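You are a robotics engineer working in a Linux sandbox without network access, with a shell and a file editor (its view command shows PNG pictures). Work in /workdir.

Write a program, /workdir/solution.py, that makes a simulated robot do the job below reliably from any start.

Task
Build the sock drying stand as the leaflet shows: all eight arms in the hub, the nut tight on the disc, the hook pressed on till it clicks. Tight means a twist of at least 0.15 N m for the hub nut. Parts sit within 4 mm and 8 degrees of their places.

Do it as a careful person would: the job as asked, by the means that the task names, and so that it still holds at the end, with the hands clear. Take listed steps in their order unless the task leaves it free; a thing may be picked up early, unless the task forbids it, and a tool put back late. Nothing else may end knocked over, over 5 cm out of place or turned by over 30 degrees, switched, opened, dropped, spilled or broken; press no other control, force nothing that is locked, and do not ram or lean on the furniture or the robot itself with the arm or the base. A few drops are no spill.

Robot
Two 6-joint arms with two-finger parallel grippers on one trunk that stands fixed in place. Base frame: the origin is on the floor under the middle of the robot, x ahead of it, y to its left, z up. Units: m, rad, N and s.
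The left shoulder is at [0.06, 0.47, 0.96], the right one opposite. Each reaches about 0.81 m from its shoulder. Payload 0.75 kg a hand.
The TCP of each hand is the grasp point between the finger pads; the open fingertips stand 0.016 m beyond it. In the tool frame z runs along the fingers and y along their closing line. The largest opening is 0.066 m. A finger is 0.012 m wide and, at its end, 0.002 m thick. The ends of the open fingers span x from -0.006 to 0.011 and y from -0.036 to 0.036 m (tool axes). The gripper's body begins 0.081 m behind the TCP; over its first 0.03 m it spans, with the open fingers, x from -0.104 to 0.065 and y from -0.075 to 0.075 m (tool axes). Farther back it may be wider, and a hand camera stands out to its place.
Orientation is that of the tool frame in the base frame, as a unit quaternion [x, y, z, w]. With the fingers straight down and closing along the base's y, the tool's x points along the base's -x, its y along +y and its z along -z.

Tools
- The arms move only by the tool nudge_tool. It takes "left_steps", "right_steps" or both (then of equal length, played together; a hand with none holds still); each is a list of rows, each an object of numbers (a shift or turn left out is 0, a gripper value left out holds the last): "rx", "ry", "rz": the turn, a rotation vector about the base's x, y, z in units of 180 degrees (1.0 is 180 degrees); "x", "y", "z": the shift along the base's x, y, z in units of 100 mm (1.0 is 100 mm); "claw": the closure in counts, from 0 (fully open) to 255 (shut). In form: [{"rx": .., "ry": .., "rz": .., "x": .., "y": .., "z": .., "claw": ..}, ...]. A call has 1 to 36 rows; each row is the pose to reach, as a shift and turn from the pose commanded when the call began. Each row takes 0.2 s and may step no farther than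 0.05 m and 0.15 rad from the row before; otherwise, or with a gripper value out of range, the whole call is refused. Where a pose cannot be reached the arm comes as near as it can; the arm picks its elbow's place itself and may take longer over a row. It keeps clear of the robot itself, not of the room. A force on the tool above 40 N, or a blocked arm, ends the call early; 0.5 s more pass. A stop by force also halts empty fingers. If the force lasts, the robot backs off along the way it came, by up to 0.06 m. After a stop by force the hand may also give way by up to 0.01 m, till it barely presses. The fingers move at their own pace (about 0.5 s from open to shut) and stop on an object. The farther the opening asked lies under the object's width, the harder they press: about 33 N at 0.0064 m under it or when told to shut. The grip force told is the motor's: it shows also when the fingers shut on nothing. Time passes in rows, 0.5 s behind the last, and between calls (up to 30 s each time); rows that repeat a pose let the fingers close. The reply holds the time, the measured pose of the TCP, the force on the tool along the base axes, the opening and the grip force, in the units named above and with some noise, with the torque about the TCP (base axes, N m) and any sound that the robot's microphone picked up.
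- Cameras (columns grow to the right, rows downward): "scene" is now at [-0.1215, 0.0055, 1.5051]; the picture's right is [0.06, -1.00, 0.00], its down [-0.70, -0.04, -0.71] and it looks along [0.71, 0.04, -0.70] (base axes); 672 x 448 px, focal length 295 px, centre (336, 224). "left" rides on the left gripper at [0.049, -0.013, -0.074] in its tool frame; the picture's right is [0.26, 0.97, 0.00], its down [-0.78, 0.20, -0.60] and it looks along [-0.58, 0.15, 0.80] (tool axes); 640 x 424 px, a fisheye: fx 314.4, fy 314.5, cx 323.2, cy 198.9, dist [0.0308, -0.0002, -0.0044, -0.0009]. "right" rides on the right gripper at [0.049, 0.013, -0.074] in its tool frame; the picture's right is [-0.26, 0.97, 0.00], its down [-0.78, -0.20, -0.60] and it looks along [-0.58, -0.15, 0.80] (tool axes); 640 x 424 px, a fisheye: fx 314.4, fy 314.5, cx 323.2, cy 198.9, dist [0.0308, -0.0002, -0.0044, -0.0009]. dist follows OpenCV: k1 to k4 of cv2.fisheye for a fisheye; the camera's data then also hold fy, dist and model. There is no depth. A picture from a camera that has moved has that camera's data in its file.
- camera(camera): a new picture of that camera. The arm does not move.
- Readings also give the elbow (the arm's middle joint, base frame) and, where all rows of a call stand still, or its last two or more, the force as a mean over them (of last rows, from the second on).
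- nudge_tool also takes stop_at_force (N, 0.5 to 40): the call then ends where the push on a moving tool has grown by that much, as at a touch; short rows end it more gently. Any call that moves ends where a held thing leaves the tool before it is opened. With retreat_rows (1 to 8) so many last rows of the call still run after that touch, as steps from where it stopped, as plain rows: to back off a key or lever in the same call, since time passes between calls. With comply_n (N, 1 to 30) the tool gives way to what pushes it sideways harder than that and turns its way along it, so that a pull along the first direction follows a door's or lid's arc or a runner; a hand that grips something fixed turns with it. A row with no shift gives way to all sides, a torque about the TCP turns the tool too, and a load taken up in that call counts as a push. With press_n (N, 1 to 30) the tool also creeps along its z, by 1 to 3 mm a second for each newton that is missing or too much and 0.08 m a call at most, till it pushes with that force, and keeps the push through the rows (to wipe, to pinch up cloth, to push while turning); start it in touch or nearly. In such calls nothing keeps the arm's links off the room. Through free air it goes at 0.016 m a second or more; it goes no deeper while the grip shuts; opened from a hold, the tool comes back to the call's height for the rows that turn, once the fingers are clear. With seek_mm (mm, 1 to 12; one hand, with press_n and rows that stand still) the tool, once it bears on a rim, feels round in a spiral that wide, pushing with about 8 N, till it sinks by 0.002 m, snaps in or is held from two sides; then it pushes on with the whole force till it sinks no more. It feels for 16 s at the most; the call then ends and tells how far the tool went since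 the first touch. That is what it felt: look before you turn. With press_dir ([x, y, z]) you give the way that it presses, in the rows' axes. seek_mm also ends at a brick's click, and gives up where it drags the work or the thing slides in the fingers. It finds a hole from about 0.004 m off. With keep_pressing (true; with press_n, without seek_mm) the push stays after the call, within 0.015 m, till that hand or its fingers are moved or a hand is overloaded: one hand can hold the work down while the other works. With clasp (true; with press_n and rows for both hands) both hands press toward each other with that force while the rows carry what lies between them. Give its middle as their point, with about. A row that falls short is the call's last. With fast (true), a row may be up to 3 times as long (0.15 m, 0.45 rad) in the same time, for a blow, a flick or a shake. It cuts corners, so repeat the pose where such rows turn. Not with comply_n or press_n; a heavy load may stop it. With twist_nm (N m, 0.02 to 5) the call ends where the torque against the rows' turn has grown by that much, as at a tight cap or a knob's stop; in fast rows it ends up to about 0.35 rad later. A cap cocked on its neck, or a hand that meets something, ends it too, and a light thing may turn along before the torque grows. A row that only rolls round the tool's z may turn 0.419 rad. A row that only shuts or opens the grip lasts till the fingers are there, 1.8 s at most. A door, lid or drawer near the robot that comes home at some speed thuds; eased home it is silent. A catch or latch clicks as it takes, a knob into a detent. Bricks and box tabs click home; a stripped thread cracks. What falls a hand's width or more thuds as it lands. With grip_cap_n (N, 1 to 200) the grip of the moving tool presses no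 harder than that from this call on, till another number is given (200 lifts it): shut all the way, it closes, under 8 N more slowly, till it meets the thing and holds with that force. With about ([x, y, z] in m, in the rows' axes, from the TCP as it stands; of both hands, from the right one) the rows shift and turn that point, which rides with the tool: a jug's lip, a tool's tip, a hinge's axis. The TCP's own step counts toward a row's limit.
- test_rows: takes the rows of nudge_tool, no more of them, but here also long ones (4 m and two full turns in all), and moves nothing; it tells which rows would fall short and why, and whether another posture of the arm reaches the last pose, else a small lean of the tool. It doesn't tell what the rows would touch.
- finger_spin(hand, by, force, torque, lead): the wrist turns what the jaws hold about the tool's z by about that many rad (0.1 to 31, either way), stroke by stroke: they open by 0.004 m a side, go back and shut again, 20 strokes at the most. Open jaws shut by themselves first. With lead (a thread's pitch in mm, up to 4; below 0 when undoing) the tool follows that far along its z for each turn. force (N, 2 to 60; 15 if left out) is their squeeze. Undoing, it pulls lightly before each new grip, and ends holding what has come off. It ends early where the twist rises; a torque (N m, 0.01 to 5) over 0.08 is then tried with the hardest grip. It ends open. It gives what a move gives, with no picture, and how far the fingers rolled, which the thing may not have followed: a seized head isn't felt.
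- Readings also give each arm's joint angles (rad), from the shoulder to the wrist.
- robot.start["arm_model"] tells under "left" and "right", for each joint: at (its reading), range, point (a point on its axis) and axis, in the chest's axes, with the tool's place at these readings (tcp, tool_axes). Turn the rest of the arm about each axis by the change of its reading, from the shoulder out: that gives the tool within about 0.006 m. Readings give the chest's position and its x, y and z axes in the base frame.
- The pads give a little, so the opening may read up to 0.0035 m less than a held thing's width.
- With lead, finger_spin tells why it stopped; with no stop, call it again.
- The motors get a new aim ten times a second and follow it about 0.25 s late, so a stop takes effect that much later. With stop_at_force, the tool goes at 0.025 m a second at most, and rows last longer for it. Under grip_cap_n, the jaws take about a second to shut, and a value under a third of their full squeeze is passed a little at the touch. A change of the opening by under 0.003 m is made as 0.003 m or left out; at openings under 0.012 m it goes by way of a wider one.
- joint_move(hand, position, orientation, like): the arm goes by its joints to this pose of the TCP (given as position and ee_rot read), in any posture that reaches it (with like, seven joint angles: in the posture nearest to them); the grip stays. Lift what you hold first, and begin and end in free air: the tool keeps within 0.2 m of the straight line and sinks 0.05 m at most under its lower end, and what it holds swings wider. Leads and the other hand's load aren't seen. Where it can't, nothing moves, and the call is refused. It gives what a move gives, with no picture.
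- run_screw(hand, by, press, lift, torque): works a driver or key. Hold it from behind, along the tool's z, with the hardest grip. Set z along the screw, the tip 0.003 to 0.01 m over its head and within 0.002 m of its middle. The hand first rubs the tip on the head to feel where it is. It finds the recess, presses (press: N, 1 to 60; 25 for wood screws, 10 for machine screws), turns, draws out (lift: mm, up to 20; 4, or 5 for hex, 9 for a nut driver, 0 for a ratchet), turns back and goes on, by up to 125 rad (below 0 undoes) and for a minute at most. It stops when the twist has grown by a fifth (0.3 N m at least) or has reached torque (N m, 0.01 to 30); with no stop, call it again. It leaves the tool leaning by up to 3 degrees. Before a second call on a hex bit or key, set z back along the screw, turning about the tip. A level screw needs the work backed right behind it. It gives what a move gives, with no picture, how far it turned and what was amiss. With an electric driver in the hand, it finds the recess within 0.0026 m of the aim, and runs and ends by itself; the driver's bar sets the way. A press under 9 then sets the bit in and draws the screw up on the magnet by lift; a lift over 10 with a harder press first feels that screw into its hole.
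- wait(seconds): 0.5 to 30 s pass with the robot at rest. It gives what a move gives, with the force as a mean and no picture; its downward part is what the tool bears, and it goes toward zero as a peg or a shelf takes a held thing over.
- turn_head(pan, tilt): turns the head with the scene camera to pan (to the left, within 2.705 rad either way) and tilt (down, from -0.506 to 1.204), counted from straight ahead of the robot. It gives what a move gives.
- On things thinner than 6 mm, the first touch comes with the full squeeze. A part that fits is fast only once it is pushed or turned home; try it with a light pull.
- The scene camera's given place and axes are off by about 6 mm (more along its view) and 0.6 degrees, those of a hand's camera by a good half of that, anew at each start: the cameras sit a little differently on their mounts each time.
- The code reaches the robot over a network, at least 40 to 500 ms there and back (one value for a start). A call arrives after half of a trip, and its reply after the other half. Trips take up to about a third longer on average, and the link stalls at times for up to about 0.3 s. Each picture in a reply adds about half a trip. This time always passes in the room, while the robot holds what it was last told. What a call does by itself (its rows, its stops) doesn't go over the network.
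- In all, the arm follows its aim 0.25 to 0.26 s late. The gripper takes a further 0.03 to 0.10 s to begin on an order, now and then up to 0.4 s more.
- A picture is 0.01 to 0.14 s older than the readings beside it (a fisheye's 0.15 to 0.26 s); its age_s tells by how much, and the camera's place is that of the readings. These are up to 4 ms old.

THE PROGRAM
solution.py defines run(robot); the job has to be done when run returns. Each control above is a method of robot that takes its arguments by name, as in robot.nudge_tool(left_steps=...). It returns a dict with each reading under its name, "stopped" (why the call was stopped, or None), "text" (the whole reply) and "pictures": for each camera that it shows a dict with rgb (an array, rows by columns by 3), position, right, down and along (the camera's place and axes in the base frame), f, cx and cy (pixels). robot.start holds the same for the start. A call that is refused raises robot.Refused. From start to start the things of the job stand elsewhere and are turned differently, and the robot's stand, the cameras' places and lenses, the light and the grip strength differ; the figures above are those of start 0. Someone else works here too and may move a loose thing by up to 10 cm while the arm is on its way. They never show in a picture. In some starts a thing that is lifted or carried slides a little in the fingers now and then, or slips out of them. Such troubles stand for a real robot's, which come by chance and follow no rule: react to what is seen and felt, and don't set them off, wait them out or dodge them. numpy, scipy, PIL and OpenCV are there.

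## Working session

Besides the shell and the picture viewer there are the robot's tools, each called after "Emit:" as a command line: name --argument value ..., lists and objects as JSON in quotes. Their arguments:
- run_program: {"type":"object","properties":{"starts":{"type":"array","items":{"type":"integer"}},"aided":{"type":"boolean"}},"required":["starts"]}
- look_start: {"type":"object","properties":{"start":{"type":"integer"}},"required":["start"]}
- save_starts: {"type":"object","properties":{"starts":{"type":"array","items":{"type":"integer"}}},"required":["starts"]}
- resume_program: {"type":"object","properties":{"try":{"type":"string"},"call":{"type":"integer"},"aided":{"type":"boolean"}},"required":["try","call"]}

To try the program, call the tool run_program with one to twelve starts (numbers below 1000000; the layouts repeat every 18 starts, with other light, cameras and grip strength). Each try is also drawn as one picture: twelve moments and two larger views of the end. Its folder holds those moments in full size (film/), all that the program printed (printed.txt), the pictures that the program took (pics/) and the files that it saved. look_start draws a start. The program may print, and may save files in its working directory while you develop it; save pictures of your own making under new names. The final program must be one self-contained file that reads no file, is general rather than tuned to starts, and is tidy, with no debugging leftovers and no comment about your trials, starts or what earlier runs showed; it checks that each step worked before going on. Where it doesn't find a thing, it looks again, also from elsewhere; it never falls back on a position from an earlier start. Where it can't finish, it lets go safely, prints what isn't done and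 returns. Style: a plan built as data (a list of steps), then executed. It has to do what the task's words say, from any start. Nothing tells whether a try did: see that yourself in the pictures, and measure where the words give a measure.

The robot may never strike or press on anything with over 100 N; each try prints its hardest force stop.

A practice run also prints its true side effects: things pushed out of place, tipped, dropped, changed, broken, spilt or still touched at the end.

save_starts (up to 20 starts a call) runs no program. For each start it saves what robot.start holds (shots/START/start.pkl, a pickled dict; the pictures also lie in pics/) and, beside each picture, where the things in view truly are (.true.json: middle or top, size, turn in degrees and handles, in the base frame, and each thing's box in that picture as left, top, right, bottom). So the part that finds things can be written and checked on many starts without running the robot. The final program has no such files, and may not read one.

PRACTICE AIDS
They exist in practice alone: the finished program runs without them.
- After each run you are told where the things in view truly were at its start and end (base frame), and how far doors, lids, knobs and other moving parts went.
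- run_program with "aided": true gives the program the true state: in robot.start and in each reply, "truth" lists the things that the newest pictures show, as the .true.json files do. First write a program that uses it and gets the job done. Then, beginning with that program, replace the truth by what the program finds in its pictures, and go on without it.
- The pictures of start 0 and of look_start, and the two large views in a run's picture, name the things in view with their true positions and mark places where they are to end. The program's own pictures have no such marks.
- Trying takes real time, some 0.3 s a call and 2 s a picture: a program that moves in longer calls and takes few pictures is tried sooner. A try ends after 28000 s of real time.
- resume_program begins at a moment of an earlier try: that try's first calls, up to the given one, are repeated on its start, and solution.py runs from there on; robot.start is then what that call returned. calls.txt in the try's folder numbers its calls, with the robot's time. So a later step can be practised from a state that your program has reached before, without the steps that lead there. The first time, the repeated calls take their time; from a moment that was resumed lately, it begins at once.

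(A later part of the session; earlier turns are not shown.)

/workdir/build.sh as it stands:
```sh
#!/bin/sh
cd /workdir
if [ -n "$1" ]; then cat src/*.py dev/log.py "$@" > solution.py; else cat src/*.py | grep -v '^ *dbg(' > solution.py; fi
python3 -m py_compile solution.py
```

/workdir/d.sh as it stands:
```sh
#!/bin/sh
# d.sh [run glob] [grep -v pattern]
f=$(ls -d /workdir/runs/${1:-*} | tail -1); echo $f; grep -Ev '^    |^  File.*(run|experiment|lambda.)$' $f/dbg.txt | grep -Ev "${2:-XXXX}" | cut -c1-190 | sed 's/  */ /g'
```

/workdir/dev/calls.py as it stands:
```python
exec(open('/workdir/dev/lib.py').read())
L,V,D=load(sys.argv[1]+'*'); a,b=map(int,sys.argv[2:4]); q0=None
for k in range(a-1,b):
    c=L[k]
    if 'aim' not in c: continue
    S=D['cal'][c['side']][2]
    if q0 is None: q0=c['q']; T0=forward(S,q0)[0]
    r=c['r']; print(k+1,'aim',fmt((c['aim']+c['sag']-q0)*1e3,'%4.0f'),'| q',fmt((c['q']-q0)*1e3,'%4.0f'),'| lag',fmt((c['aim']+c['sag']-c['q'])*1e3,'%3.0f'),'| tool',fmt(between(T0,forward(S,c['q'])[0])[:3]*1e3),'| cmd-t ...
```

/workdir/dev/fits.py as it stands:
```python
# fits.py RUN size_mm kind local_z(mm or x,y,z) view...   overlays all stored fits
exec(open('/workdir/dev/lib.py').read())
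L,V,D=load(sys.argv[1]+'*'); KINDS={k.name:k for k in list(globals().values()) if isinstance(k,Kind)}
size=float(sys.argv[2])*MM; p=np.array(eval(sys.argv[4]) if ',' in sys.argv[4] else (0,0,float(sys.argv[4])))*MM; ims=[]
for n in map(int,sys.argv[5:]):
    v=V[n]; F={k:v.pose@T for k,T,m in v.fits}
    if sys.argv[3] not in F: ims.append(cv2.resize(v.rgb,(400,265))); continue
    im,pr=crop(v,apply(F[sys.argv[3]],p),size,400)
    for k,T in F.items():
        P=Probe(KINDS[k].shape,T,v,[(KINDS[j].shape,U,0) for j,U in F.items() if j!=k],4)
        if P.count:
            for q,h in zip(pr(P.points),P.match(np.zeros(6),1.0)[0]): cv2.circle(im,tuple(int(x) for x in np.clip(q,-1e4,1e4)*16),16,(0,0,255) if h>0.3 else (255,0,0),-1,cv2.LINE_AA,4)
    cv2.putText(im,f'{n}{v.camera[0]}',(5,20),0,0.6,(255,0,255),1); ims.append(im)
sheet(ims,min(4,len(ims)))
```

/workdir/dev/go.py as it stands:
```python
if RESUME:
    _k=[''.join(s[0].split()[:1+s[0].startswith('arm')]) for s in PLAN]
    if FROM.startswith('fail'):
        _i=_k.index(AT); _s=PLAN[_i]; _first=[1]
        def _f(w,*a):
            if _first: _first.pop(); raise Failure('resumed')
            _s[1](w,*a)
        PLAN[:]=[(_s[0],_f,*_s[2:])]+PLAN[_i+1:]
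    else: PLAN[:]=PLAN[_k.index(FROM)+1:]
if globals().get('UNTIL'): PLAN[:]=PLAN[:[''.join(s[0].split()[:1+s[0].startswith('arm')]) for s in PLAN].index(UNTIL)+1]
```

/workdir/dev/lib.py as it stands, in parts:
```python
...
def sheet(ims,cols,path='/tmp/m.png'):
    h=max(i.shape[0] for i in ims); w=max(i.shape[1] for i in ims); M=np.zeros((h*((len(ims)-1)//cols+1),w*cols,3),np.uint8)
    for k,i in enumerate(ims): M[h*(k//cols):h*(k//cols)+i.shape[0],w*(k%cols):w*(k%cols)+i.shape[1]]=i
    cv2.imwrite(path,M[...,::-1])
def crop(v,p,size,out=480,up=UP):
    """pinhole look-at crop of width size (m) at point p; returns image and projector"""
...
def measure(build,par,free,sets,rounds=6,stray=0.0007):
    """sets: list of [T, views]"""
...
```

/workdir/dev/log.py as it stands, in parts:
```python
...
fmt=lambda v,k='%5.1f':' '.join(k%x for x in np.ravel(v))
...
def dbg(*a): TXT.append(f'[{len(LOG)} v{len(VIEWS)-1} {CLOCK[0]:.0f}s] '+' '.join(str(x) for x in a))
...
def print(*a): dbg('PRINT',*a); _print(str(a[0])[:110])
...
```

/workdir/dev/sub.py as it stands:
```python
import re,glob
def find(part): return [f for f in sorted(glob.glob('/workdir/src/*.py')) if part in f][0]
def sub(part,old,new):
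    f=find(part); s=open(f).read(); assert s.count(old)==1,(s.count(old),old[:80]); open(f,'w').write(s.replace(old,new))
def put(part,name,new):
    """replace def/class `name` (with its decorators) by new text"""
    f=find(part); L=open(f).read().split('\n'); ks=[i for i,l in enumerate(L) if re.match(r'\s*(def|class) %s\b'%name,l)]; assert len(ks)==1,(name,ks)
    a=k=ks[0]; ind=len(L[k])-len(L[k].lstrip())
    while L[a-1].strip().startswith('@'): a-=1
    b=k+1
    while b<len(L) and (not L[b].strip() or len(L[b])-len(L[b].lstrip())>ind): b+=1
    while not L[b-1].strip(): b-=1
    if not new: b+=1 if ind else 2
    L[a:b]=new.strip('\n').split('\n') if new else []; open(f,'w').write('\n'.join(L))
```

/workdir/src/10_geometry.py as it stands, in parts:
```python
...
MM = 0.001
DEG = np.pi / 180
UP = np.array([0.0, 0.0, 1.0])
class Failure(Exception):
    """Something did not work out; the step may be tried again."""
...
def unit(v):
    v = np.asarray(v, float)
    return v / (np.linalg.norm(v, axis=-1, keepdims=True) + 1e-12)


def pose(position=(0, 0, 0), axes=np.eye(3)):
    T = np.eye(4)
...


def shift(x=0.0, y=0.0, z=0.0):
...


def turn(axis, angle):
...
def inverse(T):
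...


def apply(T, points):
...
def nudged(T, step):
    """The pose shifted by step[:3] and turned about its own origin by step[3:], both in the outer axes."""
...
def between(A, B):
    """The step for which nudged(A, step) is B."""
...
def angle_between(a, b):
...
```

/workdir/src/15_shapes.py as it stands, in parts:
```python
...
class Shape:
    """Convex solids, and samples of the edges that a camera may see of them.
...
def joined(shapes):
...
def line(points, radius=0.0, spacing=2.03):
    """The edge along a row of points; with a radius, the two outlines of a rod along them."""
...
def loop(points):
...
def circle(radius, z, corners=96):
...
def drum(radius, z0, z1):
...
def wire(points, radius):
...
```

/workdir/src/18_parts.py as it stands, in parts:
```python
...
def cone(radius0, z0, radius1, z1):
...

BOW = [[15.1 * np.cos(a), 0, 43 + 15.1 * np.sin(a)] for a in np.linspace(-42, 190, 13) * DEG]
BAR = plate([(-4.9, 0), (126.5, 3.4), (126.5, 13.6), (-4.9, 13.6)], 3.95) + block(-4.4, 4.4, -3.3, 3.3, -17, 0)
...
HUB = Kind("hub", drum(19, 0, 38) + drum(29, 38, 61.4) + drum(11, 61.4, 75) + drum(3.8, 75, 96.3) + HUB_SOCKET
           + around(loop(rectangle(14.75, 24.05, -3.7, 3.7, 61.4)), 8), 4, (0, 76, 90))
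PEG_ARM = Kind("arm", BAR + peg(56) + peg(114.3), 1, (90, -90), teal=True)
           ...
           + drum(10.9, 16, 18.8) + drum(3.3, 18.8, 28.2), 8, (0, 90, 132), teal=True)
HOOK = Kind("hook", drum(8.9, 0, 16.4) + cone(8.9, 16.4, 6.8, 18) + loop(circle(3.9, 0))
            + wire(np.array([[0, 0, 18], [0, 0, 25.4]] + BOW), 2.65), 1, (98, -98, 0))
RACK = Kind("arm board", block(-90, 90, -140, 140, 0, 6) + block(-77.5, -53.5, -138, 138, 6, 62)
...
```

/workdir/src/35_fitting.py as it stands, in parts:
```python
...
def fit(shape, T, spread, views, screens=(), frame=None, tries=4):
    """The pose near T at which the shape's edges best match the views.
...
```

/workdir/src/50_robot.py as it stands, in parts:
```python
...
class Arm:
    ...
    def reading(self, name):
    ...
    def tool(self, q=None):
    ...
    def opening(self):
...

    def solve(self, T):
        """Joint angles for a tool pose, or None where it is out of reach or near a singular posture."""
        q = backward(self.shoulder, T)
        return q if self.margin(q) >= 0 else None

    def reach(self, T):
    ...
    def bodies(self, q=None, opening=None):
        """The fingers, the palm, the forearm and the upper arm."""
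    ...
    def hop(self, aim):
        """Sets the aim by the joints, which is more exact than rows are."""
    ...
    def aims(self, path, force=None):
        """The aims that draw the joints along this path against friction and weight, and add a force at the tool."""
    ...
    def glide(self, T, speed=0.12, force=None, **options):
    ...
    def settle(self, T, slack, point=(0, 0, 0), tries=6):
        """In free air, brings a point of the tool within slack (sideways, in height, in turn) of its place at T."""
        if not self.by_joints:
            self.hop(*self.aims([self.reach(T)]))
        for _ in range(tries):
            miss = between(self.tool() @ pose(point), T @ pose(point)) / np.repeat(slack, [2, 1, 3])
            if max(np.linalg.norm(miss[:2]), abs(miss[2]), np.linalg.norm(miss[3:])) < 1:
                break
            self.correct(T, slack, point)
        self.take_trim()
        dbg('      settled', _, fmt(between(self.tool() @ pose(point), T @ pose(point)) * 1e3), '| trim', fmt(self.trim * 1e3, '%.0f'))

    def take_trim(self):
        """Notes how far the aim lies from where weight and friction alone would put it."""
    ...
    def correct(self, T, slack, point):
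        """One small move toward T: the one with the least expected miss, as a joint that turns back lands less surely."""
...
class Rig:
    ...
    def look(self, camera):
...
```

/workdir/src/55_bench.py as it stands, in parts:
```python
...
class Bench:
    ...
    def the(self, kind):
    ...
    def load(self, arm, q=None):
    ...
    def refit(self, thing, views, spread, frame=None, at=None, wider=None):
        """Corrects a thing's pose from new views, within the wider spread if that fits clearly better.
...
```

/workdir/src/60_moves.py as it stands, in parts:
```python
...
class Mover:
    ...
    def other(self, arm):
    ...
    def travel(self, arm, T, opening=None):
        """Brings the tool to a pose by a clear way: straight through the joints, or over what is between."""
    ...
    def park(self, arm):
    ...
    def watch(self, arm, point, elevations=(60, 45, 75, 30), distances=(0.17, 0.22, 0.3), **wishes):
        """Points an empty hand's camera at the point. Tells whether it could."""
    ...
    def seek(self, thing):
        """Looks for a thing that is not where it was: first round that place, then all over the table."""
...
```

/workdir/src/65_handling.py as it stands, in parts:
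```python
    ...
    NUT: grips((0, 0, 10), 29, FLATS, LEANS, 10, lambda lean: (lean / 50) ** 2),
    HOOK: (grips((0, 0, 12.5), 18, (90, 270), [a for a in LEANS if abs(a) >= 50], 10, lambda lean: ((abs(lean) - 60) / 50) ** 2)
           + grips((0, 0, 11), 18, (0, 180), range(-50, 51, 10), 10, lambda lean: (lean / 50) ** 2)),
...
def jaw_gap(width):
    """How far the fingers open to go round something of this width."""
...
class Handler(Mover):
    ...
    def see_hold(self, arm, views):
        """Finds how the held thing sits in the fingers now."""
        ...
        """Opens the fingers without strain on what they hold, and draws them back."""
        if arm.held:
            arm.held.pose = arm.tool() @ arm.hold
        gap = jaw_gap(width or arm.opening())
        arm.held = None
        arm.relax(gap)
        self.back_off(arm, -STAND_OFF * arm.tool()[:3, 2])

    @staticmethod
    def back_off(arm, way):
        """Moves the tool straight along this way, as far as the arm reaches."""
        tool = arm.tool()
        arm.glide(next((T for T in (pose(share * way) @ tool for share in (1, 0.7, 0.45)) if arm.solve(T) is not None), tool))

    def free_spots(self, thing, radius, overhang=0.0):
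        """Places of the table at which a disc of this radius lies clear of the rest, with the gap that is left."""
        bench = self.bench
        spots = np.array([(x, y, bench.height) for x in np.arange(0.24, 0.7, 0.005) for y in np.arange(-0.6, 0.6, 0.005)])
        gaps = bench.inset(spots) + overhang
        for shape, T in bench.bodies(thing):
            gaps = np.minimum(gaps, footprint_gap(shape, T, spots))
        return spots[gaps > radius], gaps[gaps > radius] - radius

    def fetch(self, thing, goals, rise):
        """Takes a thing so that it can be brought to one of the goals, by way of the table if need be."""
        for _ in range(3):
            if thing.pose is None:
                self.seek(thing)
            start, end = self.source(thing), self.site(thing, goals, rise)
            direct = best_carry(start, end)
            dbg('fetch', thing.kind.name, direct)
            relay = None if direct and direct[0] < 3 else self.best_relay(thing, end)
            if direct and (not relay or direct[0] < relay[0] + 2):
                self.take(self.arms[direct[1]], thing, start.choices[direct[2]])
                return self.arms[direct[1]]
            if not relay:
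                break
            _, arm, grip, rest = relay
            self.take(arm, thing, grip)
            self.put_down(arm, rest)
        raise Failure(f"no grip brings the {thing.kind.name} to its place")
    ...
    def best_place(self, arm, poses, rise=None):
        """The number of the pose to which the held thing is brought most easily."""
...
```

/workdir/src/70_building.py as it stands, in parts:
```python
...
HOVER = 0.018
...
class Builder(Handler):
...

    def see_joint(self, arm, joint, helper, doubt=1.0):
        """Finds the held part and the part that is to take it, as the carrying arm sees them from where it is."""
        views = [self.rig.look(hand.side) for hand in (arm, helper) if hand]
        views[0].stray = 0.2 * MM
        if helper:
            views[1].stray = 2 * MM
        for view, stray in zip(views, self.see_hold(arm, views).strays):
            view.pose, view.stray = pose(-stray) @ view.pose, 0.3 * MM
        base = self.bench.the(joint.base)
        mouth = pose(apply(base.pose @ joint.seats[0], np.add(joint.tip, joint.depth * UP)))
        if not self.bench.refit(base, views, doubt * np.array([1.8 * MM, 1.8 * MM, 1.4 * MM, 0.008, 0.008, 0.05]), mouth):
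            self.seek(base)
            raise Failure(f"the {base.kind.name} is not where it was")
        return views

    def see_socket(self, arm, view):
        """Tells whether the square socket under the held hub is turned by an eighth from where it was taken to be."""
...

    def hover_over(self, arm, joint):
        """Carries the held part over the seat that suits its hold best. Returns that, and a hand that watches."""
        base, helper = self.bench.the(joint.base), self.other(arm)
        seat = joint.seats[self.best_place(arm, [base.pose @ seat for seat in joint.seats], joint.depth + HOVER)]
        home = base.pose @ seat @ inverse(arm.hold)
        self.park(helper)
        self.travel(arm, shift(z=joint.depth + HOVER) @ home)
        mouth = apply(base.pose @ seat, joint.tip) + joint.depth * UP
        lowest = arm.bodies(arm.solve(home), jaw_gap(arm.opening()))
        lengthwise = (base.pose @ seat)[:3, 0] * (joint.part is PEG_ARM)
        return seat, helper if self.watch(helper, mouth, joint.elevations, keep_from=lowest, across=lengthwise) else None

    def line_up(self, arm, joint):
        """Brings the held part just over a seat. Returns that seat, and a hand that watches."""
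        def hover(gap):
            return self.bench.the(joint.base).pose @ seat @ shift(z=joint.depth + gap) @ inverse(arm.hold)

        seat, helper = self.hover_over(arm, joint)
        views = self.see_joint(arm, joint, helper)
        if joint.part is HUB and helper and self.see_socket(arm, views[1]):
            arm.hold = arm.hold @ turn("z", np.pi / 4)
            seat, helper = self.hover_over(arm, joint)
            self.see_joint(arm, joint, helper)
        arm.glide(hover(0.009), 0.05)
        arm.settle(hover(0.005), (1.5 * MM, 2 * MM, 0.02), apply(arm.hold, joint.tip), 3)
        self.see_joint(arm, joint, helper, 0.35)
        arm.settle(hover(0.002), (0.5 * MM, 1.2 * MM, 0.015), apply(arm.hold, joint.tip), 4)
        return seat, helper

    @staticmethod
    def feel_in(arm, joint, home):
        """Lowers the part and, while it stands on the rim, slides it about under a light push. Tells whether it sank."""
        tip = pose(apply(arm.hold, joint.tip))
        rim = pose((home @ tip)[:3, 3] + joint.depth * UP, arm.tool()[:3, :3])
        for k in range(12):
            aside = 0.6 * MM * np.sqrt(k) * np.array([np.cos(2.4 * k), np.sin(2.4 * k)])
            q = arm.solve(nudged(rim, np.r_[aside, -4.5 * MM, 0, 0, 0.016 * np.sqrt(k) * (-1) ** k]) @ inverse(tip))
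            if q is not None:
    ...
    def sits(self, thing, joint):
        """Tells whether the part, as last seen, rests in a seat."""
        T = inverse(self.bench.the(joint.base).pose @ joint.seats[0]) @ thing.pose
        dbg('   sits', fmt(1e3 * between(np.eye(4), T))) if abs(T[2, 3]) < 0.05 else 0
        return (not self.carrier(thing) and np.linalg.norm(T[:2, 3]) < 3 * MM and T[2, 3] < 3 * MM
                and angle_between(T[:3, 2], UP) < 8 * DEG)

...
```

View /tmp/m.png

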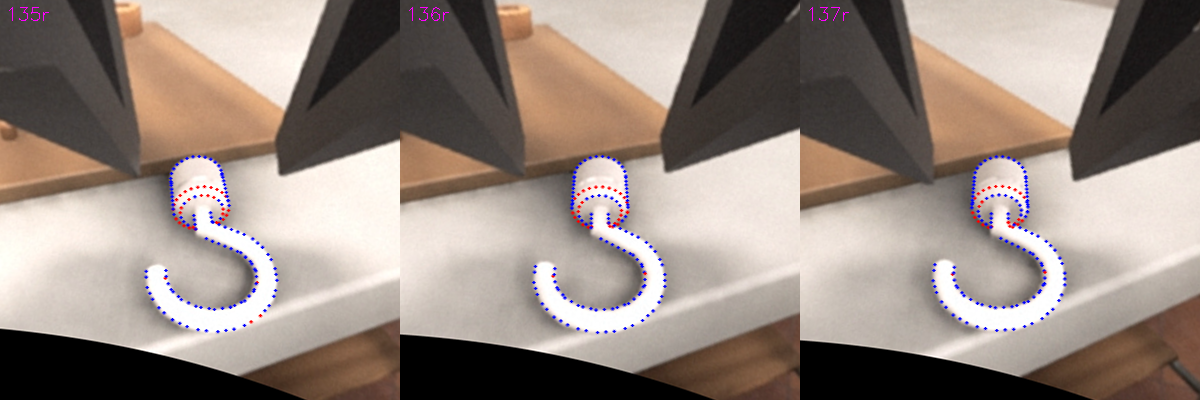

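```bash
cd /workdir && cat > /tmp/a.py <<'E'
import pickle,re,numpy as np
for run in ('027_start0','027_start3'):
    L=pickle.load(open(f'/workdir/runs/{run}/log.pkl','rb'))['log']; T=open(f'/workdir/runs/{run}/dbg.txt').read()
    ns=[int(x) for x in re.findall(r'\[(\d+) \S+ \S+\]\s+settled',T)]
    f=np.array([L[n-1]['r'][L[n-1]['side']+'_ft_force'][2] for n in ns]); print(np.percentile(f,[0,10,50,90]),[(n,x) for n,x in zip(ns,f.tolist()) if x>5.5])
    print([(k+1,round(float(np.linalg.norm(c['r'][c['side']+'_ft_force'])))) for k,c in enumerate(L) if 'side' in c and c['r'] and np.linalg.norm(c['r'][c['side']+'_ft_force'])>17])
E
python3 /tmp/a.py; ./d.sh '027_start0' | sed -n '/STEP arm 7/,/shut/p';  ./d.sh '027_start0' | sed -n '/STEP pole/,/MARK/p' | grep -v travel | tail -11; ./d.sh '027_start3' | sed -n '/STEP pole/,/MARK/p' | grep -v travel | tail -9; grep -h sits runs/027*/dbg.txt | cut -d']' -f2 | sed 's/  */ /g' | paste - - -
```

```text
[448 v104 734s] STEP arm 7 into the hub
[448 v104 734s] fetch arm (3.452650505043584, 0, 110, [0, 0])
[448 v104 734s] relay 3.8385940430003416 (0, 117) (0, 108) 501.1 326.1 805.1
[448 v104 734s] grasp arm left lean 25 x up -0.42 skew 6 cost 1.1
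[448 v104 734s] travel right [0, 3, 1] -0.53 -0.37 1.81 0.00 1.70 -0.00 room 30 30
[450 v104 744s] travel left [0, 3, 1] -0.06 0.97 0.73 -0.40 1.25 1.48 room 25 22
[452 v105 749s] refit arm m 0.57 s 51 -2.2 0.7 -0.1 -9.4 14.2 -0.2 
[455 v105 753s] settled 1 0.4 1.2 2.1 -3.6 -2.3 0.1 | trim 0 -3 -7 -2 9 -2
[458 v105 756s] settled 1 0.5 0.2 0.6 1.6 -3.4 1.5 | trim -0 -5 2 -4 -1 0
[459 v105 757s] shut 0.007 32.4 -0.7 -0.9 -1.1 -2.8 3.5 -1.3
[106 v37 194s] feel 1.0 1.2 -0.3 6.0 -9.2 5.3 [1.3 1.7 4.7]
[107 v37 195s] feel 0.8 0.8 -0.4 2.1 -10.0 -13.5 [-4.2 -8.5 2.2]
[108 v37 196s] feel -0.5 -0.5 -3.0 2.4 -0.7 19.8 [ 3.3 9.3 -1.3]
[109 v37 197s] feel 0.1 0.0 -4.7 -3.0 -5.2 -23.3 [ -4.6 -11.1 2.5]
[110 v37 199s] push 1.0 -0.6 -0.1 27.4 2.0 -9.6 4.8 [0.8 2.8 4.1]
[111 v37 200s] push 1.0 0.0 -0.7 13.1 4.7 -3.9 -2.5 [1. 2.8 3.3]
[112 v37 202s] push 1.0 -0.1 -0.3 0.0 3.4 -4.1 -0.5 [0. 2. 3.3]
[116 v39 205s] refit foot m 0.51 s 185 0.4 0.5 -0.7 -3.0 -2.0 1.7 
[116 v39 205s] refit pole m 0.60 s 153 0.3 -0.1 -0.7 -4.4 6.2 9.5 
[116 v39 205s] sits 0.1 -0.6 0.1 -4.1 5.8 -3134.3
[116 v39 205s] MARK pole
[108 v37 209s] feel 0.6 0.6 -3.4 5.9 2.1 -15.5 [0.8 2.2 2.3]
[109 v37 210s] push 1.0 0.1 -0.5 27.3 3.8 -2.4 0.2 [1.1 3.6 3.1]
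[110 v37 212s] push 1.0 0.6 -0.8 13.2 5.1 1.4 -3.3 [-0.1 0.9 2.6]
[111 v37 213s] push 1.0 0.5 0.3 0.6 8.9 -2.8 1.4 [-0.4 -1.3 6.2]
[112 v37 215s] push 1.0 0.4 -0.3 0.4 1.9 0.1 -3.8 [-1.2 -5.4 1.3]
[116 v39 217s] refit foot m 0.51 s 201 0.2 0.3 0.0 -5.3 0.4 -4.5 
[116 v39 217s] refit pole m 0.67 s 124 -0.2 0.2 0.5 4.3 -2.7 -2.1 
[116 v39 217s] sits -0.2 -0.1 0.9 -16.3 -8.9 3140.1
[116 v39 217s] MARK pole
 sits -63.5 -477.1 -7.3 0.7 1.0 -2160.5	 sits 0.1 -0.6 0.1 -4.1 5.8 -3134.3	 sits 0.0 -1.1 42.6 -2.3 -3.4 3.1
 sits -1.3 -0.5 43.9 -5.1 6.8 -3.9	 sits 0.9 1.8 2.7 -5.3 2.2 -10.6	 sits 0.8 0.3 0.9 16.4 68.9 5.9
 sits 1.5 -0.1 1.1 -15.2 65.6 -6.0	 sits 0.9 0.9 0.0 -0.9 47.5 -4.2	 sits 0.2 -0.1 20.9 -5.0 -8.6 3.2
 sits 0.2 -0.8 21.0 -4.0 -12.1 5.6	 sits 0.5 -0.4 -0.2 -6.9 67.0 6.7	 sits 1.5 -0.0 0.9 13.8 67.8 0.1
 sits 0.8 0.5 0.5 -15.4 62.0 3.7	 sits 1.5 0.6 0.8 5.7 65.5 14.0	 sits 0.6 0.5 0.7 64.6 66.3 2.0
 sits 0.6 -0.2 0.4 24.0 34.5 -2097.4	 sits -0.4 -0.6 0.1 7.7 -4.9 -1842.4	 sits 1.4 -0.5 -0.1 -8.1 -17.4 -1624.5
 sits -113.6 -444.7 -7.2 -4.4 2.7 -2496.4	 sits -0.2 -0.1 0.9 -16.3 -8.9 3140.1	 sits 0.1 0.5 0.4 -1.2 1.7 -1575.7
 sits 0.5 0.1 0.4 36.9 50.4 -3.2	 sits 1.0 0.2 0.6 1.3 56.5 -6.7	 sits 1.5 0.5 0.8 54.6 73.1 7.8
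 sits 0.8 0.2 0.4 -22.5 71.8 -6.8	 sits -3.5 1.4 0.8 69.4 40.3 -6.2	 sits -3.5 1.4 0.8 69.4 40.3 -6.2
 sits 1.0 0.7 0.8 -6.5 43.7 -5.4	 sits 0.9 -0.3 1.1 -8.5 67.2 -4.6	 sits 1.3 0.1 1.3 6.2 70.7 0.3
 sits 0.6 1.1 1.0 52.7 73.0 6.1	 sits 0.5 -0.5 0.3 13.5 -5.8 1838.5	 sits -0.7 0.1 0.0 10.5 10.3 999.1
 sits -0.1 -1.1 -0.1 -30.1 3.0 249.4		Traceback (most recent call last):
  File "/tmp/a.py", line 5, in <module>
    f=np.array([L[n-1]['r'][L[n-1]['side']+'_ft_force'][2] for n in ns]); print(np.percentile(f,[0,10,50,90]),[(n,x) for n,x in zip(ns,f.tolist()) if x>5.5])
                            ~~~~~~^^^^^^^^
KeyError: 'side'
```

```bash
cd /workdir && sed -i "s/    f=np.array/    ns=[n for n in ns if 'side' in L[n-1]]; f=np.array/" /tmp/a.py && python3 /tmp/a.py; python3 dev/fits.py 027_start3 110 arm 10,0,0 78 79 80 81
```

```text
[-3.5  -2.17  1.2   3.39] [(710, 24.4), (722, 23.6), (732, 11.6)]
[(77, 19), (524, 20), (525, 20), (526, 17), (529, 17), (530, 18), (531, 17), (532, 19), (570, 18), (709, 25), (710, 31), (713, 18), (720, 20), (721, 27), (722, 30), (725, 21), (774, 17), (775, 19)]
[-4.5 -1.5  1.2  3.1] [(330, 14.6)]
[(330, 19), (653, 20)]
```

View /tmp/m.png

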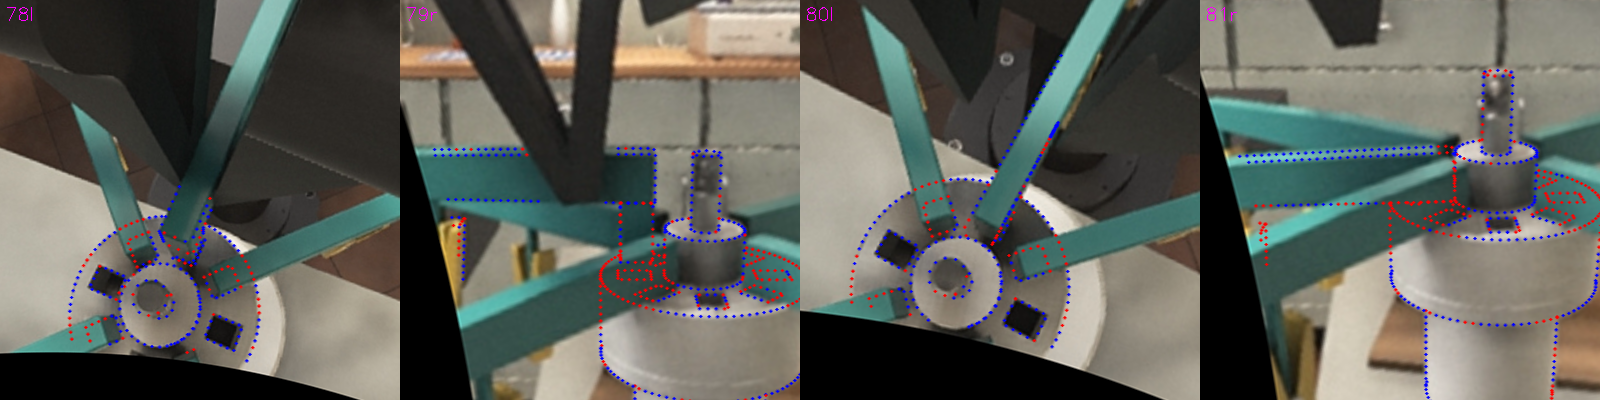

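```bash
cd /workdir && ./d.sh '027_start0' | awk -F'[][ ]' '($2>=520 && $2<=533)'; ./d.sh '027_start3' | awk -F'[][ ]' '($2>=322 && $2<=331)'; python3 dev/calls.py 027_start0 523 533
```

```text
[520 v119 864s] travel left [0, 1] -0.34 0.34 1.66 -1.27 1.21 1.85 room 30 30
[523 v121 870s] refit disc m 0.64 s 100 0.2 -0.5 -0.1 -6.6 1.2 0.1 
[523 v121 870s] refit hub m 0.43 s 24 -0.7 -0.1 0.6 -0.8 1.4 0.5 
[526 v121 874s] settled 1 0.9 0.1 1.6 0.7 -3.2 -4.8 | trim 0 -6 -6 -2 4 4
[528 v123 874s] refit disc m 0.61 s 106 0.1 -0.1 0.2 -33.7 -0.2 0.4 
[528 v123 874s] refit hub m 0.30 s 16 0.1 0.4 -0.7 -0.0 -0.2 -1.0 
[532 v123 878s] settled 3 0.3 -0.1 0.7 -3.4 6.4 -4.2 | trim -0 -3 -9 -1 8 3
[533 v123 880s] feel 0.1 0.3 -2.4 2.6 -2.6 1.6 [10.7 13.1 1.6]
[322 v88 564s] travel left [0, 3, 8, 1] -0.17 0.45 1.61 -0.18 1.08 1.65 room 26 28
[324 v89 569s] refit arm m 0.69 s 78 -1.7 5.8 -1.2 -12.5 -45.1 10.8 
[326 v89 572s] settled 0 -0.0 -0.5 0.7 -0.2 -4.1 0.9 | trim -1 -3 3 0 -4 -2
[330 v89 576s] settled 1 -1.6 -0.5 -2.9 3.2 6.7 2.6 | trim -4 16 6 -10 -6 1
[331 v89 577s] shut 0.007 24.8 1.6 -0.6 2.7 -6.8 -5.5 -0.9
524 aim   -3  -18    4   -1    1   -6 | q    0    0    0    0    0    0 | lag  -3 -18   4  -1   1  -6 | tool   0.0   0.0   0.0 | cmd-tool  1.0 -2.3  9.9 F 12 16 3
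525 aim   -3  -21   24   -4  -15   -9 | q    0   -4   21   -2  -19   -5 | lag  -4 -17   2  -2   4  -4 | tool   0.5   0.0  -4.2 | cmd-tool  1.1 -2.8  9.9 F 12 16 2
526 aim   -3  -28   24    3   -8  -12 | q    1   -9   22    3  -14  -11 | lag  -4 -19   2   0   7  -1 | tool  -1.1  -0.1  -1.2 | cmd-tool  0.6 -3.0 11.1 F 10 14 2
529 aim   -9  -64  110   28  -90  -27 | q   -3  -46  105   24  -90  -19 | lag  -6 -18   6   4   0  -8 | tool  -0.9   0.1  -1.9 | cmd-tool  1.7 -3.0  9.7 F 10 14 2
530 aim   -9  -64  116   22  -96  -33 | q   -4  -46  105   24  -92  -25 | lag  -5 -18  11  -3  -3  -8 | tool   0.0  -0.1  -1.8 | cmd-tool  1.9 -3.4  7.6 F 11 14 3
531 aim   -9  -64  122   29 -100  -35 | q   -4  -47  117   24 -100  -25 | lag  -5 -17   5   4   1 -10 | tool  -0.0  -0.5  -5.0 | cmd-tool  1.0 -2.5  9.1 F 11 13 1
532 aim   -9  -66  122   32 -101  -38 | q   -5  -51  123   31 -106  -37 | lag  -5 -16  -1   1   6  -1 | tool  -0.7   0.0  -4.4 | cmd-tool  1.3 -2.6  9.8 F 12 14 2
533 aim   -9  -66  142   34 -119  -44 | q   -5  -52  139   33 -124  -44 | lag  -5 -14   3   1   4   0 | tool  -0.3   0.4  -8.1 | cmd-tool  1.3 -2.8  7.8 F 11 13 2
```

```bash
cd /workdir && python3 dev/fits.py 027_start0 100 hook 20 140 141 142 143; sed -n 1,135p src/15_shapes.py
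```

```text
# ---------------------------------------------------------------- shapes (drawn in mm, kept in m)

class Shape:
    """Convex solids, and samples of the edges that a camera may see of them.

    An edge sample is a point, a direction and a radius. With a radius it stands for the outline of a round
    body about that point, to the left or the right by its sign."""

    def __init__(self, hulls=(), edges=np.zeros((0, 7))):
        self.hulls, self.edges = list(hulls), edges

    def __add__(self, other):
        return Shape(self.hulls + other.hulls, np.vstack([self.edges, other.edges]))

    def at(self, T):
        edges = np.c_[apply(T, self.edges[:, :3]), self.edges[:, 3:6] @ T[:3, :3].T, self.edges[:, 6]]
        return Shape([apply(T, hull) for hull in self.hulls], edges)

    def faces(self):
        planes = [np.unique(ConvexHull(hull).equations.round(6), axis=0) for hull in self.hulls]
        return np.vstack(planes), np.cumsum([0] + [len(p) for p in planes[:-1]])

    def corners(self):
        return np.vstack(self.hulls)

    def ball(self):
        centre = (self.corners.min(0) + self.corners.max(0)) / 2
        return centre, np.linalg.norm(self.corners - centre, axis=1).max()

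    def cloud(self):
        """Corners and points along the edges, some millimetres apart."""
        points = np.vstack(self.hulls + [self.edges[:, :3]])
        return points[np.unique(np.round(points / (5 * MM)), axis=0, return_index=True)[1]]

    def distance(self, points):
        """How far outside the solids the points are, at the least."""
        planes, first = self.faces
        return np.maximum.reduceat(points @ planes[:, :3].T + planes[:, 3], first, 1).min(1)

    def blocks(self, points, eye, margin):
        """Which of the lines from the eye to the points pass through the solids, grown by the margin."""
        planes, first = self.faces
        start = planes[:, :3] @ eye + planes[:, 3] - margin
        slope = (points - eye) @ planes[:, :3].T + 1e-12
        enter = np.maximum.reduceat(np.where(slope < 0, -start / slope, 0), first, 1)
        leave = np.minimum.reduceat(np.where(slope > 0, -start / slope, 1), first, 1)
        return np.any((enter > 0) & (enter < np.minimum(leave, 1)), 1)


def joined(shapes):
    return sum(shapes, Shape())


def line(points, radius=0.0, spacing=2.03):
    """The edge along a row of points; with a radius, the two outlines of a rod along them."""
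    points = np.asarray(points, float)
    steps = np.diff(points, axis=0)
    run = np.r_[0, np.cumsum(np.linalg.norm(steps, axis=1))]
    count = max(2, int(run[-1] / spacing))
    where = (np.arange(count) + 0.5) * run[-1] / count
    piece = np.searchsorted(run, where) - 1
    direction = unit(steps[piece])
    samples = (points[piece] + direction * (where - run[piece])[:, None]) * MM
    sides = (radius, -radius) if radius else (0,)
    return Shape([], np.vstack([np.c_[samples, direction, np.full(count, side * MM)] for side in sides]))


def loop(points):
    return line(np.vstack([points, points[:1]]))


def circle(radius, z, corners=96):
    angle = np.arange(corners) * 2 * np.pi / corners
    return np.c_[radius * np.cos(angle), radius * np.sin(angle), np.full(corners, z)]


def rectangle(x0, x1, y0, y1, z):
    return np.array([[x0, y0, z], [x1, y0, z], [x1, y1, z], [x0, y1, z]], float)


def prism(bottom, top):
    uprights = joined(line(pair) for pair in zip(bottom, top))
    return Shape([np.vstack([bottom, top]) * MM]) + loop(bottom) + loop(top) + uprights


def block(x0, x1, y0, y1, z0, z1):
    return prism(rectangle(x0, x1, y0, y1, z0), rectangle(x0, x1, y0, y1, z1))


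def drum(radius, z0, z1):
    solid = Shape([np.vstack([circle(radius, z0, 20), circle(radius, z1, 20)]) * MM])
    return solid + loop(circle(radius, z0)) + loop(circle(radius, z1)) + line([[0, 0, z0], [0, 0, z1]], radius)


def wire(points, radius):
    ball = radius * np.vstack([np.eye(3), -np.eye(3)])
    hulls = [np.vstack([a + ball, b + ball]) * MM for a, b in zip(points, points[1:])]
    return Shape(hulls) + line(points, radius)


def hidden(points, eye, screens, margin=0.0):
    """Which points the screens hide from the eye. A screen is a shape, its pose and a margin of its own."""
    result = np.zeros(len(points), bool)
    for shape, T, own_margin in screens:
        centre, radius = shape.ball
        offset = apply(T, centre) - eye
        along = np.clip(unit(points - eye) @ offset, 0, np.linalg.norm(points - eye, axis=1))
        near = ~result & (offset @ offset - along * (2 * unit(points - eye) @ offset - along) < (radius + 0.01) ** 2)
        if near.any():
            back = inverse(T)
            result[near] = shape.blocks(apply(back, points[near]), apply(back, eye), own_margin + margin)
    return result


def clearance(bodies, others, enough=0.03):
    """The least gap between two lists of shapes with their poses, as far as it is less than enough."""
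    least = enough
    for pair in itertools.product(bodies, others):
        for (shape, T), (other, U) in (pair, pair[::-1]):
            relative = inverse(U) @ T
            centre, radius = other.ball
            if np.linalg.norm(apply(relative, shape.ball[0]) - centre) > shape.ball[1] + radius + least:
                break
            points = apply(relative, shape.cloud)
            points = points[np.linalg.norm(points - centre, axis=1) < radius + max(least, 0)]
            least = other.distance(points).min(initial=least)
    return least


def footprint_gap(shape, T, points):
    """How far, seen from above, the points lie outside a shape's convex outline."""
```

View /tmp/m.png

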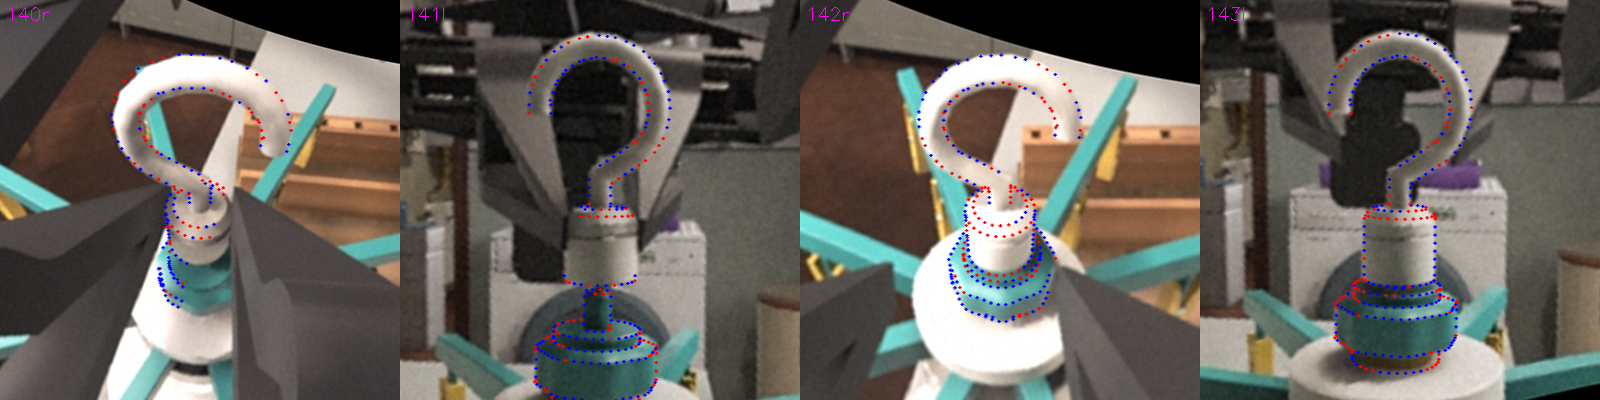

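```bash
cd /workdir && cat > /tmp/a.py <<'E'
exec(open('/workdir/dev/lib.py').read())
def mk(n):
    def build(R,cz,cx,a0,a1,nz,r,br,bz):
        B=[[cx+R*np.cos(a),0,cz+R*np.sin(a)] for a in np.linspace(a0,a1,n)*DEG]; P=np.array([[0,0,18],[0,0,nz]]+B)
        w=Shape(wire(P,r).hulls)+joined(line(p,r,np.linalg.norm(p[0]-p[1])/(3.5 if n<16 or k<2 else 2.5)) for k,p in enumerate(zip(P,P[1:])))
        return Shape(drum(8.9,0,17).hulls)+line([[0,0,1],[0,0,16]],br)+loop(circle(8.9,bz))+w
    return build
allsets=[]
for run in ('026*','027_start0','027_start3'):
    L,V,D=load(run); sets=[[v.pose@T,[v]] for v in V[31 if '7' in run else 0:] for k,T,m in v.fits[-2:] if k=='hook']
    print(run,len(sets)); allsets+=sets
    measure(mk(25),dict(R=15.1,cz=43,cx=0,a0=-42,a1=190,nz=25.4,r=2.65,br=8.9,bz=0),['R','cz','cx','nz','r','br'],sets)
for n in (8,9,10,11,12,13,25):
    p=measure(mk(n),dict(R=15.1,cz=43,cx=0,a0=-42,a1=190,nz=25.4,r=2.65,br=8.9,bz=0),['R','cz','a0','a1','nz','r'],allsets,4)
    S=mk(n)(**p); print(n,np.mean([fit(S,s[0],[1e-3]*3+[.02]*3,s[1],tries=1).quality for s in allsets]))
print(np.mean([fit(HOOK.shape,s[0],[1e-3]*3+[.02]*3,s[1],tries=1).quality for s in allsets]))
s=sorted(allsets,key=lambda s:np.linalg.norm(s[0][:3,3]-s[1][0].pose[:3,3])/abs(unit(s[0][:3,3]-s[1][0].pose[:3,3])@s[0][:3,1]))
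sheet([crop(x[1][0],apply(x[0],(0,0,.032)),.07,400,x[0][:3,2])[0] for x in s[:8:2]],4)
E
python3 /tmp/a.py
```

```text
026* 5
  R=15.08±0.34  cz=43.64±1.00  cx=0.01±0.31  nz=26.47±0.64  r=3.03±0.07  br=9.32±0.24
027_start0 10
  R=15.07±0.17  cz=42.45±0.54  cx=-0.29±0.15  nz=25.23±0.40  r=2.91±0.03  br=9.10±0.11
027_start3 8
  R=14.87±0.29  cz=42.23±0.84  cx=0.02±0.21  nz=25.07±0.56  r=2.93±0.06  br=8.96±0.17
  R=15.12±0.09  cz=41.94±0.25  a0=-42.31±0.89  a1=185.95±0.92  nz=25.09±0.21  r=2.86±0.02
8 0.6369279267852302
  R=15.10±0.09  cz=41.91±0.25  a0=-42.49±0.92  a1=190.08±1.01  nz=24.99±0.21  r=2.82±0.02
9 0.6152033037681276
  R=15.03±0.09  cz=41.89±0.25  a0=-42.96±0.95  a1=189.90±1.07  nz=24.93±0.21  r=2.85±0.02
10 0.6180937414971743
  R=15.01±0.09  cz=41.90±0.25  a0=-39.98±0.98  a1=188.73±1.15  nz=24.70±0.22  r=2.86±0.02
11 0.6302785243368887
  R=14.98±0.09  cz=41.89±0.25  a0=-40.84±1.02  a1=185.59±1.20  nz=24.74±0.22  r=2.87±0.02
12 0.6239544070295154
  R=14.95±0.09  cz=41.83±0.25  a0=-43.79±1.03  a1=188.32±1.24  nz=24.91±0.22  r=2.85±0.02
13 0.6219428171962723
  R=14.86±0.08  cz=41.91±0.24  a0=-47.08±1.47  a1=190.87±1.90  nz=25.02±0.22  r=2.83±0.02
25 0.6168734655492402
0.4852869577745784
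```

View /tmp/m.png

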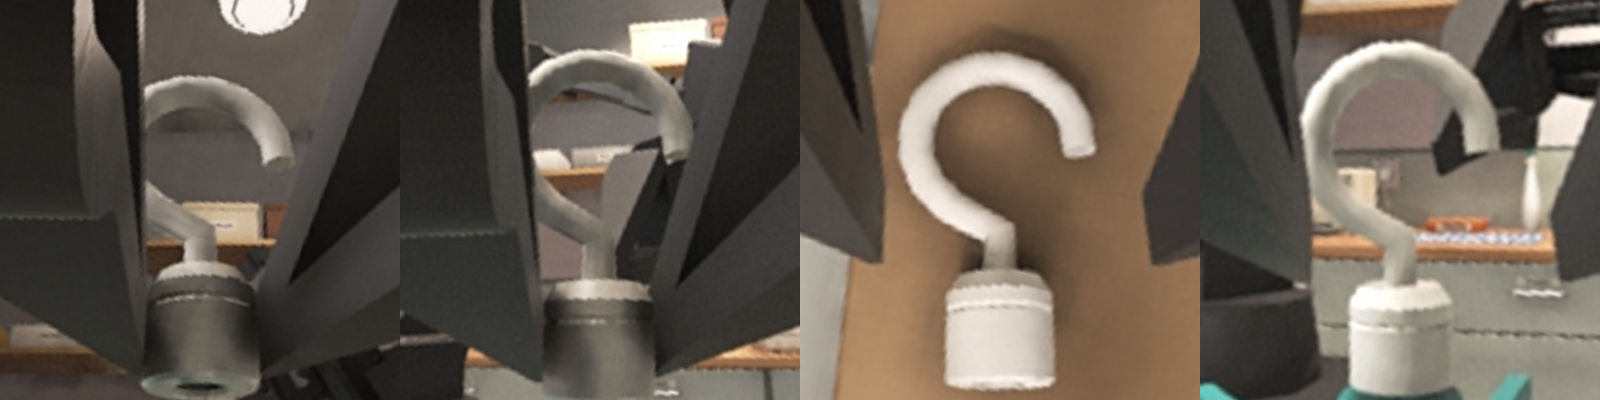

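```bash
cd /workdir && cat > /tmp/p.py <<'E'
exec(open('/workdir/dev/sub.py').read())
sub('18_','[[15.1 * np.cos(a), 0, 43 + 15.1 * np.sin(a)] for a in np.linspace(-42, 190, 13) * DEG]','[[15 * np.cos(a), 0, 42 + 15 * np.sin(a)] for a in np.linspace(-43, 188, 13) * DEG]')
sub('18_','''drum(8.9, 0, 16.4) + cone(8.9, 16.4, 6.8, 18) + loop(circle(3.9, 0))
            + wire(np.array([[0, 0, 18], [0, 0, 25.4]] + BOW), 2.65), 1''','''Shape(drum(9, 0, 17).hulls) + line([[0, 0, 0.5], [0, 0, 16]], 9, 1) + loop(circle(8.9, 0))
            + loop(circle(3.9, 0)) + wire(np.array([[0, 0, 18], [0, 0, 25]] + BOW), 2.88), 1''')
sub('65_','if abs(a) >= 50], 10,','if abs(a) >= 50], 11.5,')
sub('50_','''np.linalg.norm(miss[3:])) < 1:
                break
            self.correct(T, slack, point)
        self.take_trim()
''','''np.linalg.norm(miss[3:])) < 1 or self.bears():
                break
            self.correct(T, slack, point)
        if self.bears():
            self.trim = trim
            self.hop(*self.aims([self.reach(shift(z=1.5 * MM) @ self.tool())]))
            dbg('      touched', self.reading('ft_force'))
        else:
            self.take_trim()
''')
sub('50_','''        """In free air, brings a point of the tool within slack (sideways, in height, in turn) of its place at T."""
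''','''        """Brings a point of the tool within slack (sideways, in height, in turn) of its place at T.

        Where the tool comes down on something, it stays just over that."""
        trim = self.trim
''')
sub('50_','''    def solve(self''','''    def bears(self):
        return self.reading("ft_force")[2] > 9

    def solve(self''')
put('70_','feel_in','''
    @staticmethod
    def feel_in(arm, joint, home):
        """Lowers the part and, while it stands on the rim, slides it about under a light push. Tells whether it sank."""
        def place():
            return between(rim, arm.tool() @ tip)

        tip = pose(apply(arm.hold, joint.tip))
        rim = pose((home @ tip)[:3, 3] + joint.depth * UP, arm.tool()[:3, :3])
        aim, push, slides, top = np.zeros(6), 0.0, 0, -0.6 * MM
        while slides < 16:
            height = place()[2]
            aim[2] = height - (MM if push else 3 * MM)
            arm.hop(*arm.aims([arm.reach(nudged(rim, aim) @ inverse(tip))], -push * UP))
            dbg('      feel', fmt(1e3 * aim[:2]), '|', fmt(1e3 * place()), arm.reading('ft_force'))
            if place()[2] < top - min(3 * MM, 0.5 * joint.depth):
                return True
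            if place()[2] > height - 0.8 * MM:
                slides, push, top = slides + 1, 2.0, max(top, min(place()[2], 0.5 * MM))
                aim = np.sqrt(slides) * np.r_[MM * np.cos(2.4 * slides), MM * np.sin(2.4 * slides), 0, 0, 0,
                                              0.014 * (-1) ** slides * (len(joint.seats) < 8)]
            elif push:
                aim[:2] = place()[:2]
        return False
''')
put('70_','see_joint','''
    def see_joint(self, arm, joint, watched, doubt=1.0):
        """Finds the held part and the part that is to take it, from the carrying hand's view and the other hand's."""
        views = [self.rig.look(arm.side), *watched]
        for view in views:
            view.stray = 2 * MM if view in watched else 0.2 * MM
        for view, stray in zip(views, self.see_hold(arm, views).strays):
            view.pose, view.stray = pose(-stray) @ view.pose, 0.3 * MM
        base = self.bench.the(joint.base)
        mouth = pose(apply(base.pose @ joint.seats[0], np.add(joint.tip, joint.depth * UP)))
        if not self.bench.refit(base, views, doubt * np.array([1.8 * MM, 1.8 * MM, 1.4 * MM, 0.008, 0.008, 0.05]), mouth):
            self.seek(base)
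            raise Failure(f"the {base.kind.name} is not where it was")
''')
put('70_','hover_over','''
    def hover_over(self, arm, joint):
        """Carries the held part over the seat that suits its hold best. Returns that seat."""
        base = self.bench.the(joint.base)
        seat = joint.seats[self.best_place(arm, [base.pose @ seat for seat in joint.seats], joint.depth + HOVER)]
        self.park(self.other(arm))
        self.travel(arm, shift(z=joint.depth + HOVER) @ base.pose @ seat @ inverse(arm.hold))
        return seat

    def watch_seat(self, arm, joint, seat, across):
        """Has the other hand look at a seat, if it can across a direction. Returns its view in a list, if there is one."""
        T, helper = self.bench.the(joint.base).pose @ seat, self.other(arm)
        lowest = arm.bodies(arm.reach(T @ inverse(arm.hold)), jaw_gap(arm.opening()))
        found = self.watch(helper, apply(T, joint.tip) + joint.depth * UP, joint.elevations, keep_from=lowest, across=across)
        return [self.rig.look(helper.side)] if found else []
''')
put('70_','line_up','''
    def line_up(self, arm, joint):
        """Brings the held part just over a seat. Returns that seat, and the other hand if that watches.

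        An arm hides little from the hand that carries it; the other parts are watched from two sides."""
        def hover(gap):
            return base.pose @ seat @ shift(z=joint.depth + gap) @ inverse(arm.hold)

        base, seat = self.bench.the(joint.base), self.hover_over(arm, joint)
        watched = self.watch_seat(arm, joint, seat, (base.pose @ seat)[:3, 0] * (joint.part is PEG_ARM))
        self.see_joint(arm, joint, watched)
        if joint.part is HUB and watched and self.see_socket(arm, watched[0]):
            arm.hold = arm.hold @ turn("z", np.pi / 4)
            seat = self.hover_over(arm, joint)
            watched = self.watch_seat(arm, joint, seat, np.zeros(3))
            self.see_joint(arm, joint, watched)
        arm.glide(hover(0.009), 0.05)
        arm.settle(hover(0.005), (1.5 * MM, 2 * MM, 0.02), apply(arm.hold, joint.tip), 3)
        watched = [self.rig.look(view.camera) for view in watched]
        if watched and joint.part is not PEG_ARM:
            watched += self.watch_seat(arm, joint, seat, 2 * unit((base.middle - watched[0].pose[:3, 3]) * [1, 1, 0]))
        self.see_joint(arm, joint, watched, 0.35 * max(len(watched), 1))
        arm.settle(hover(0.002), (0.5 * MM, 1.2 * MM, 0.015), apply(arm.hold, joint.tip), 4)
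        return seat, self.other(arm) if watched else None
''')
sub('70_','''np.linalg.norm(T[:2, 3]) < 3 * MM and T[2, 3] < 3 * MM
                and angle_between(T[:3, 2], UP) < 8 * DEG)''','''np.linalg.norm(T[:2, 3]) < 5 * MM and T[2, 3] < 3 * MM
                and angle_between(T[:3, 2], UP) < 9 * DEG)''')
E
python3 /tmp/p.py; ./build.sh dev/go.py
```

```text
(no output)
```

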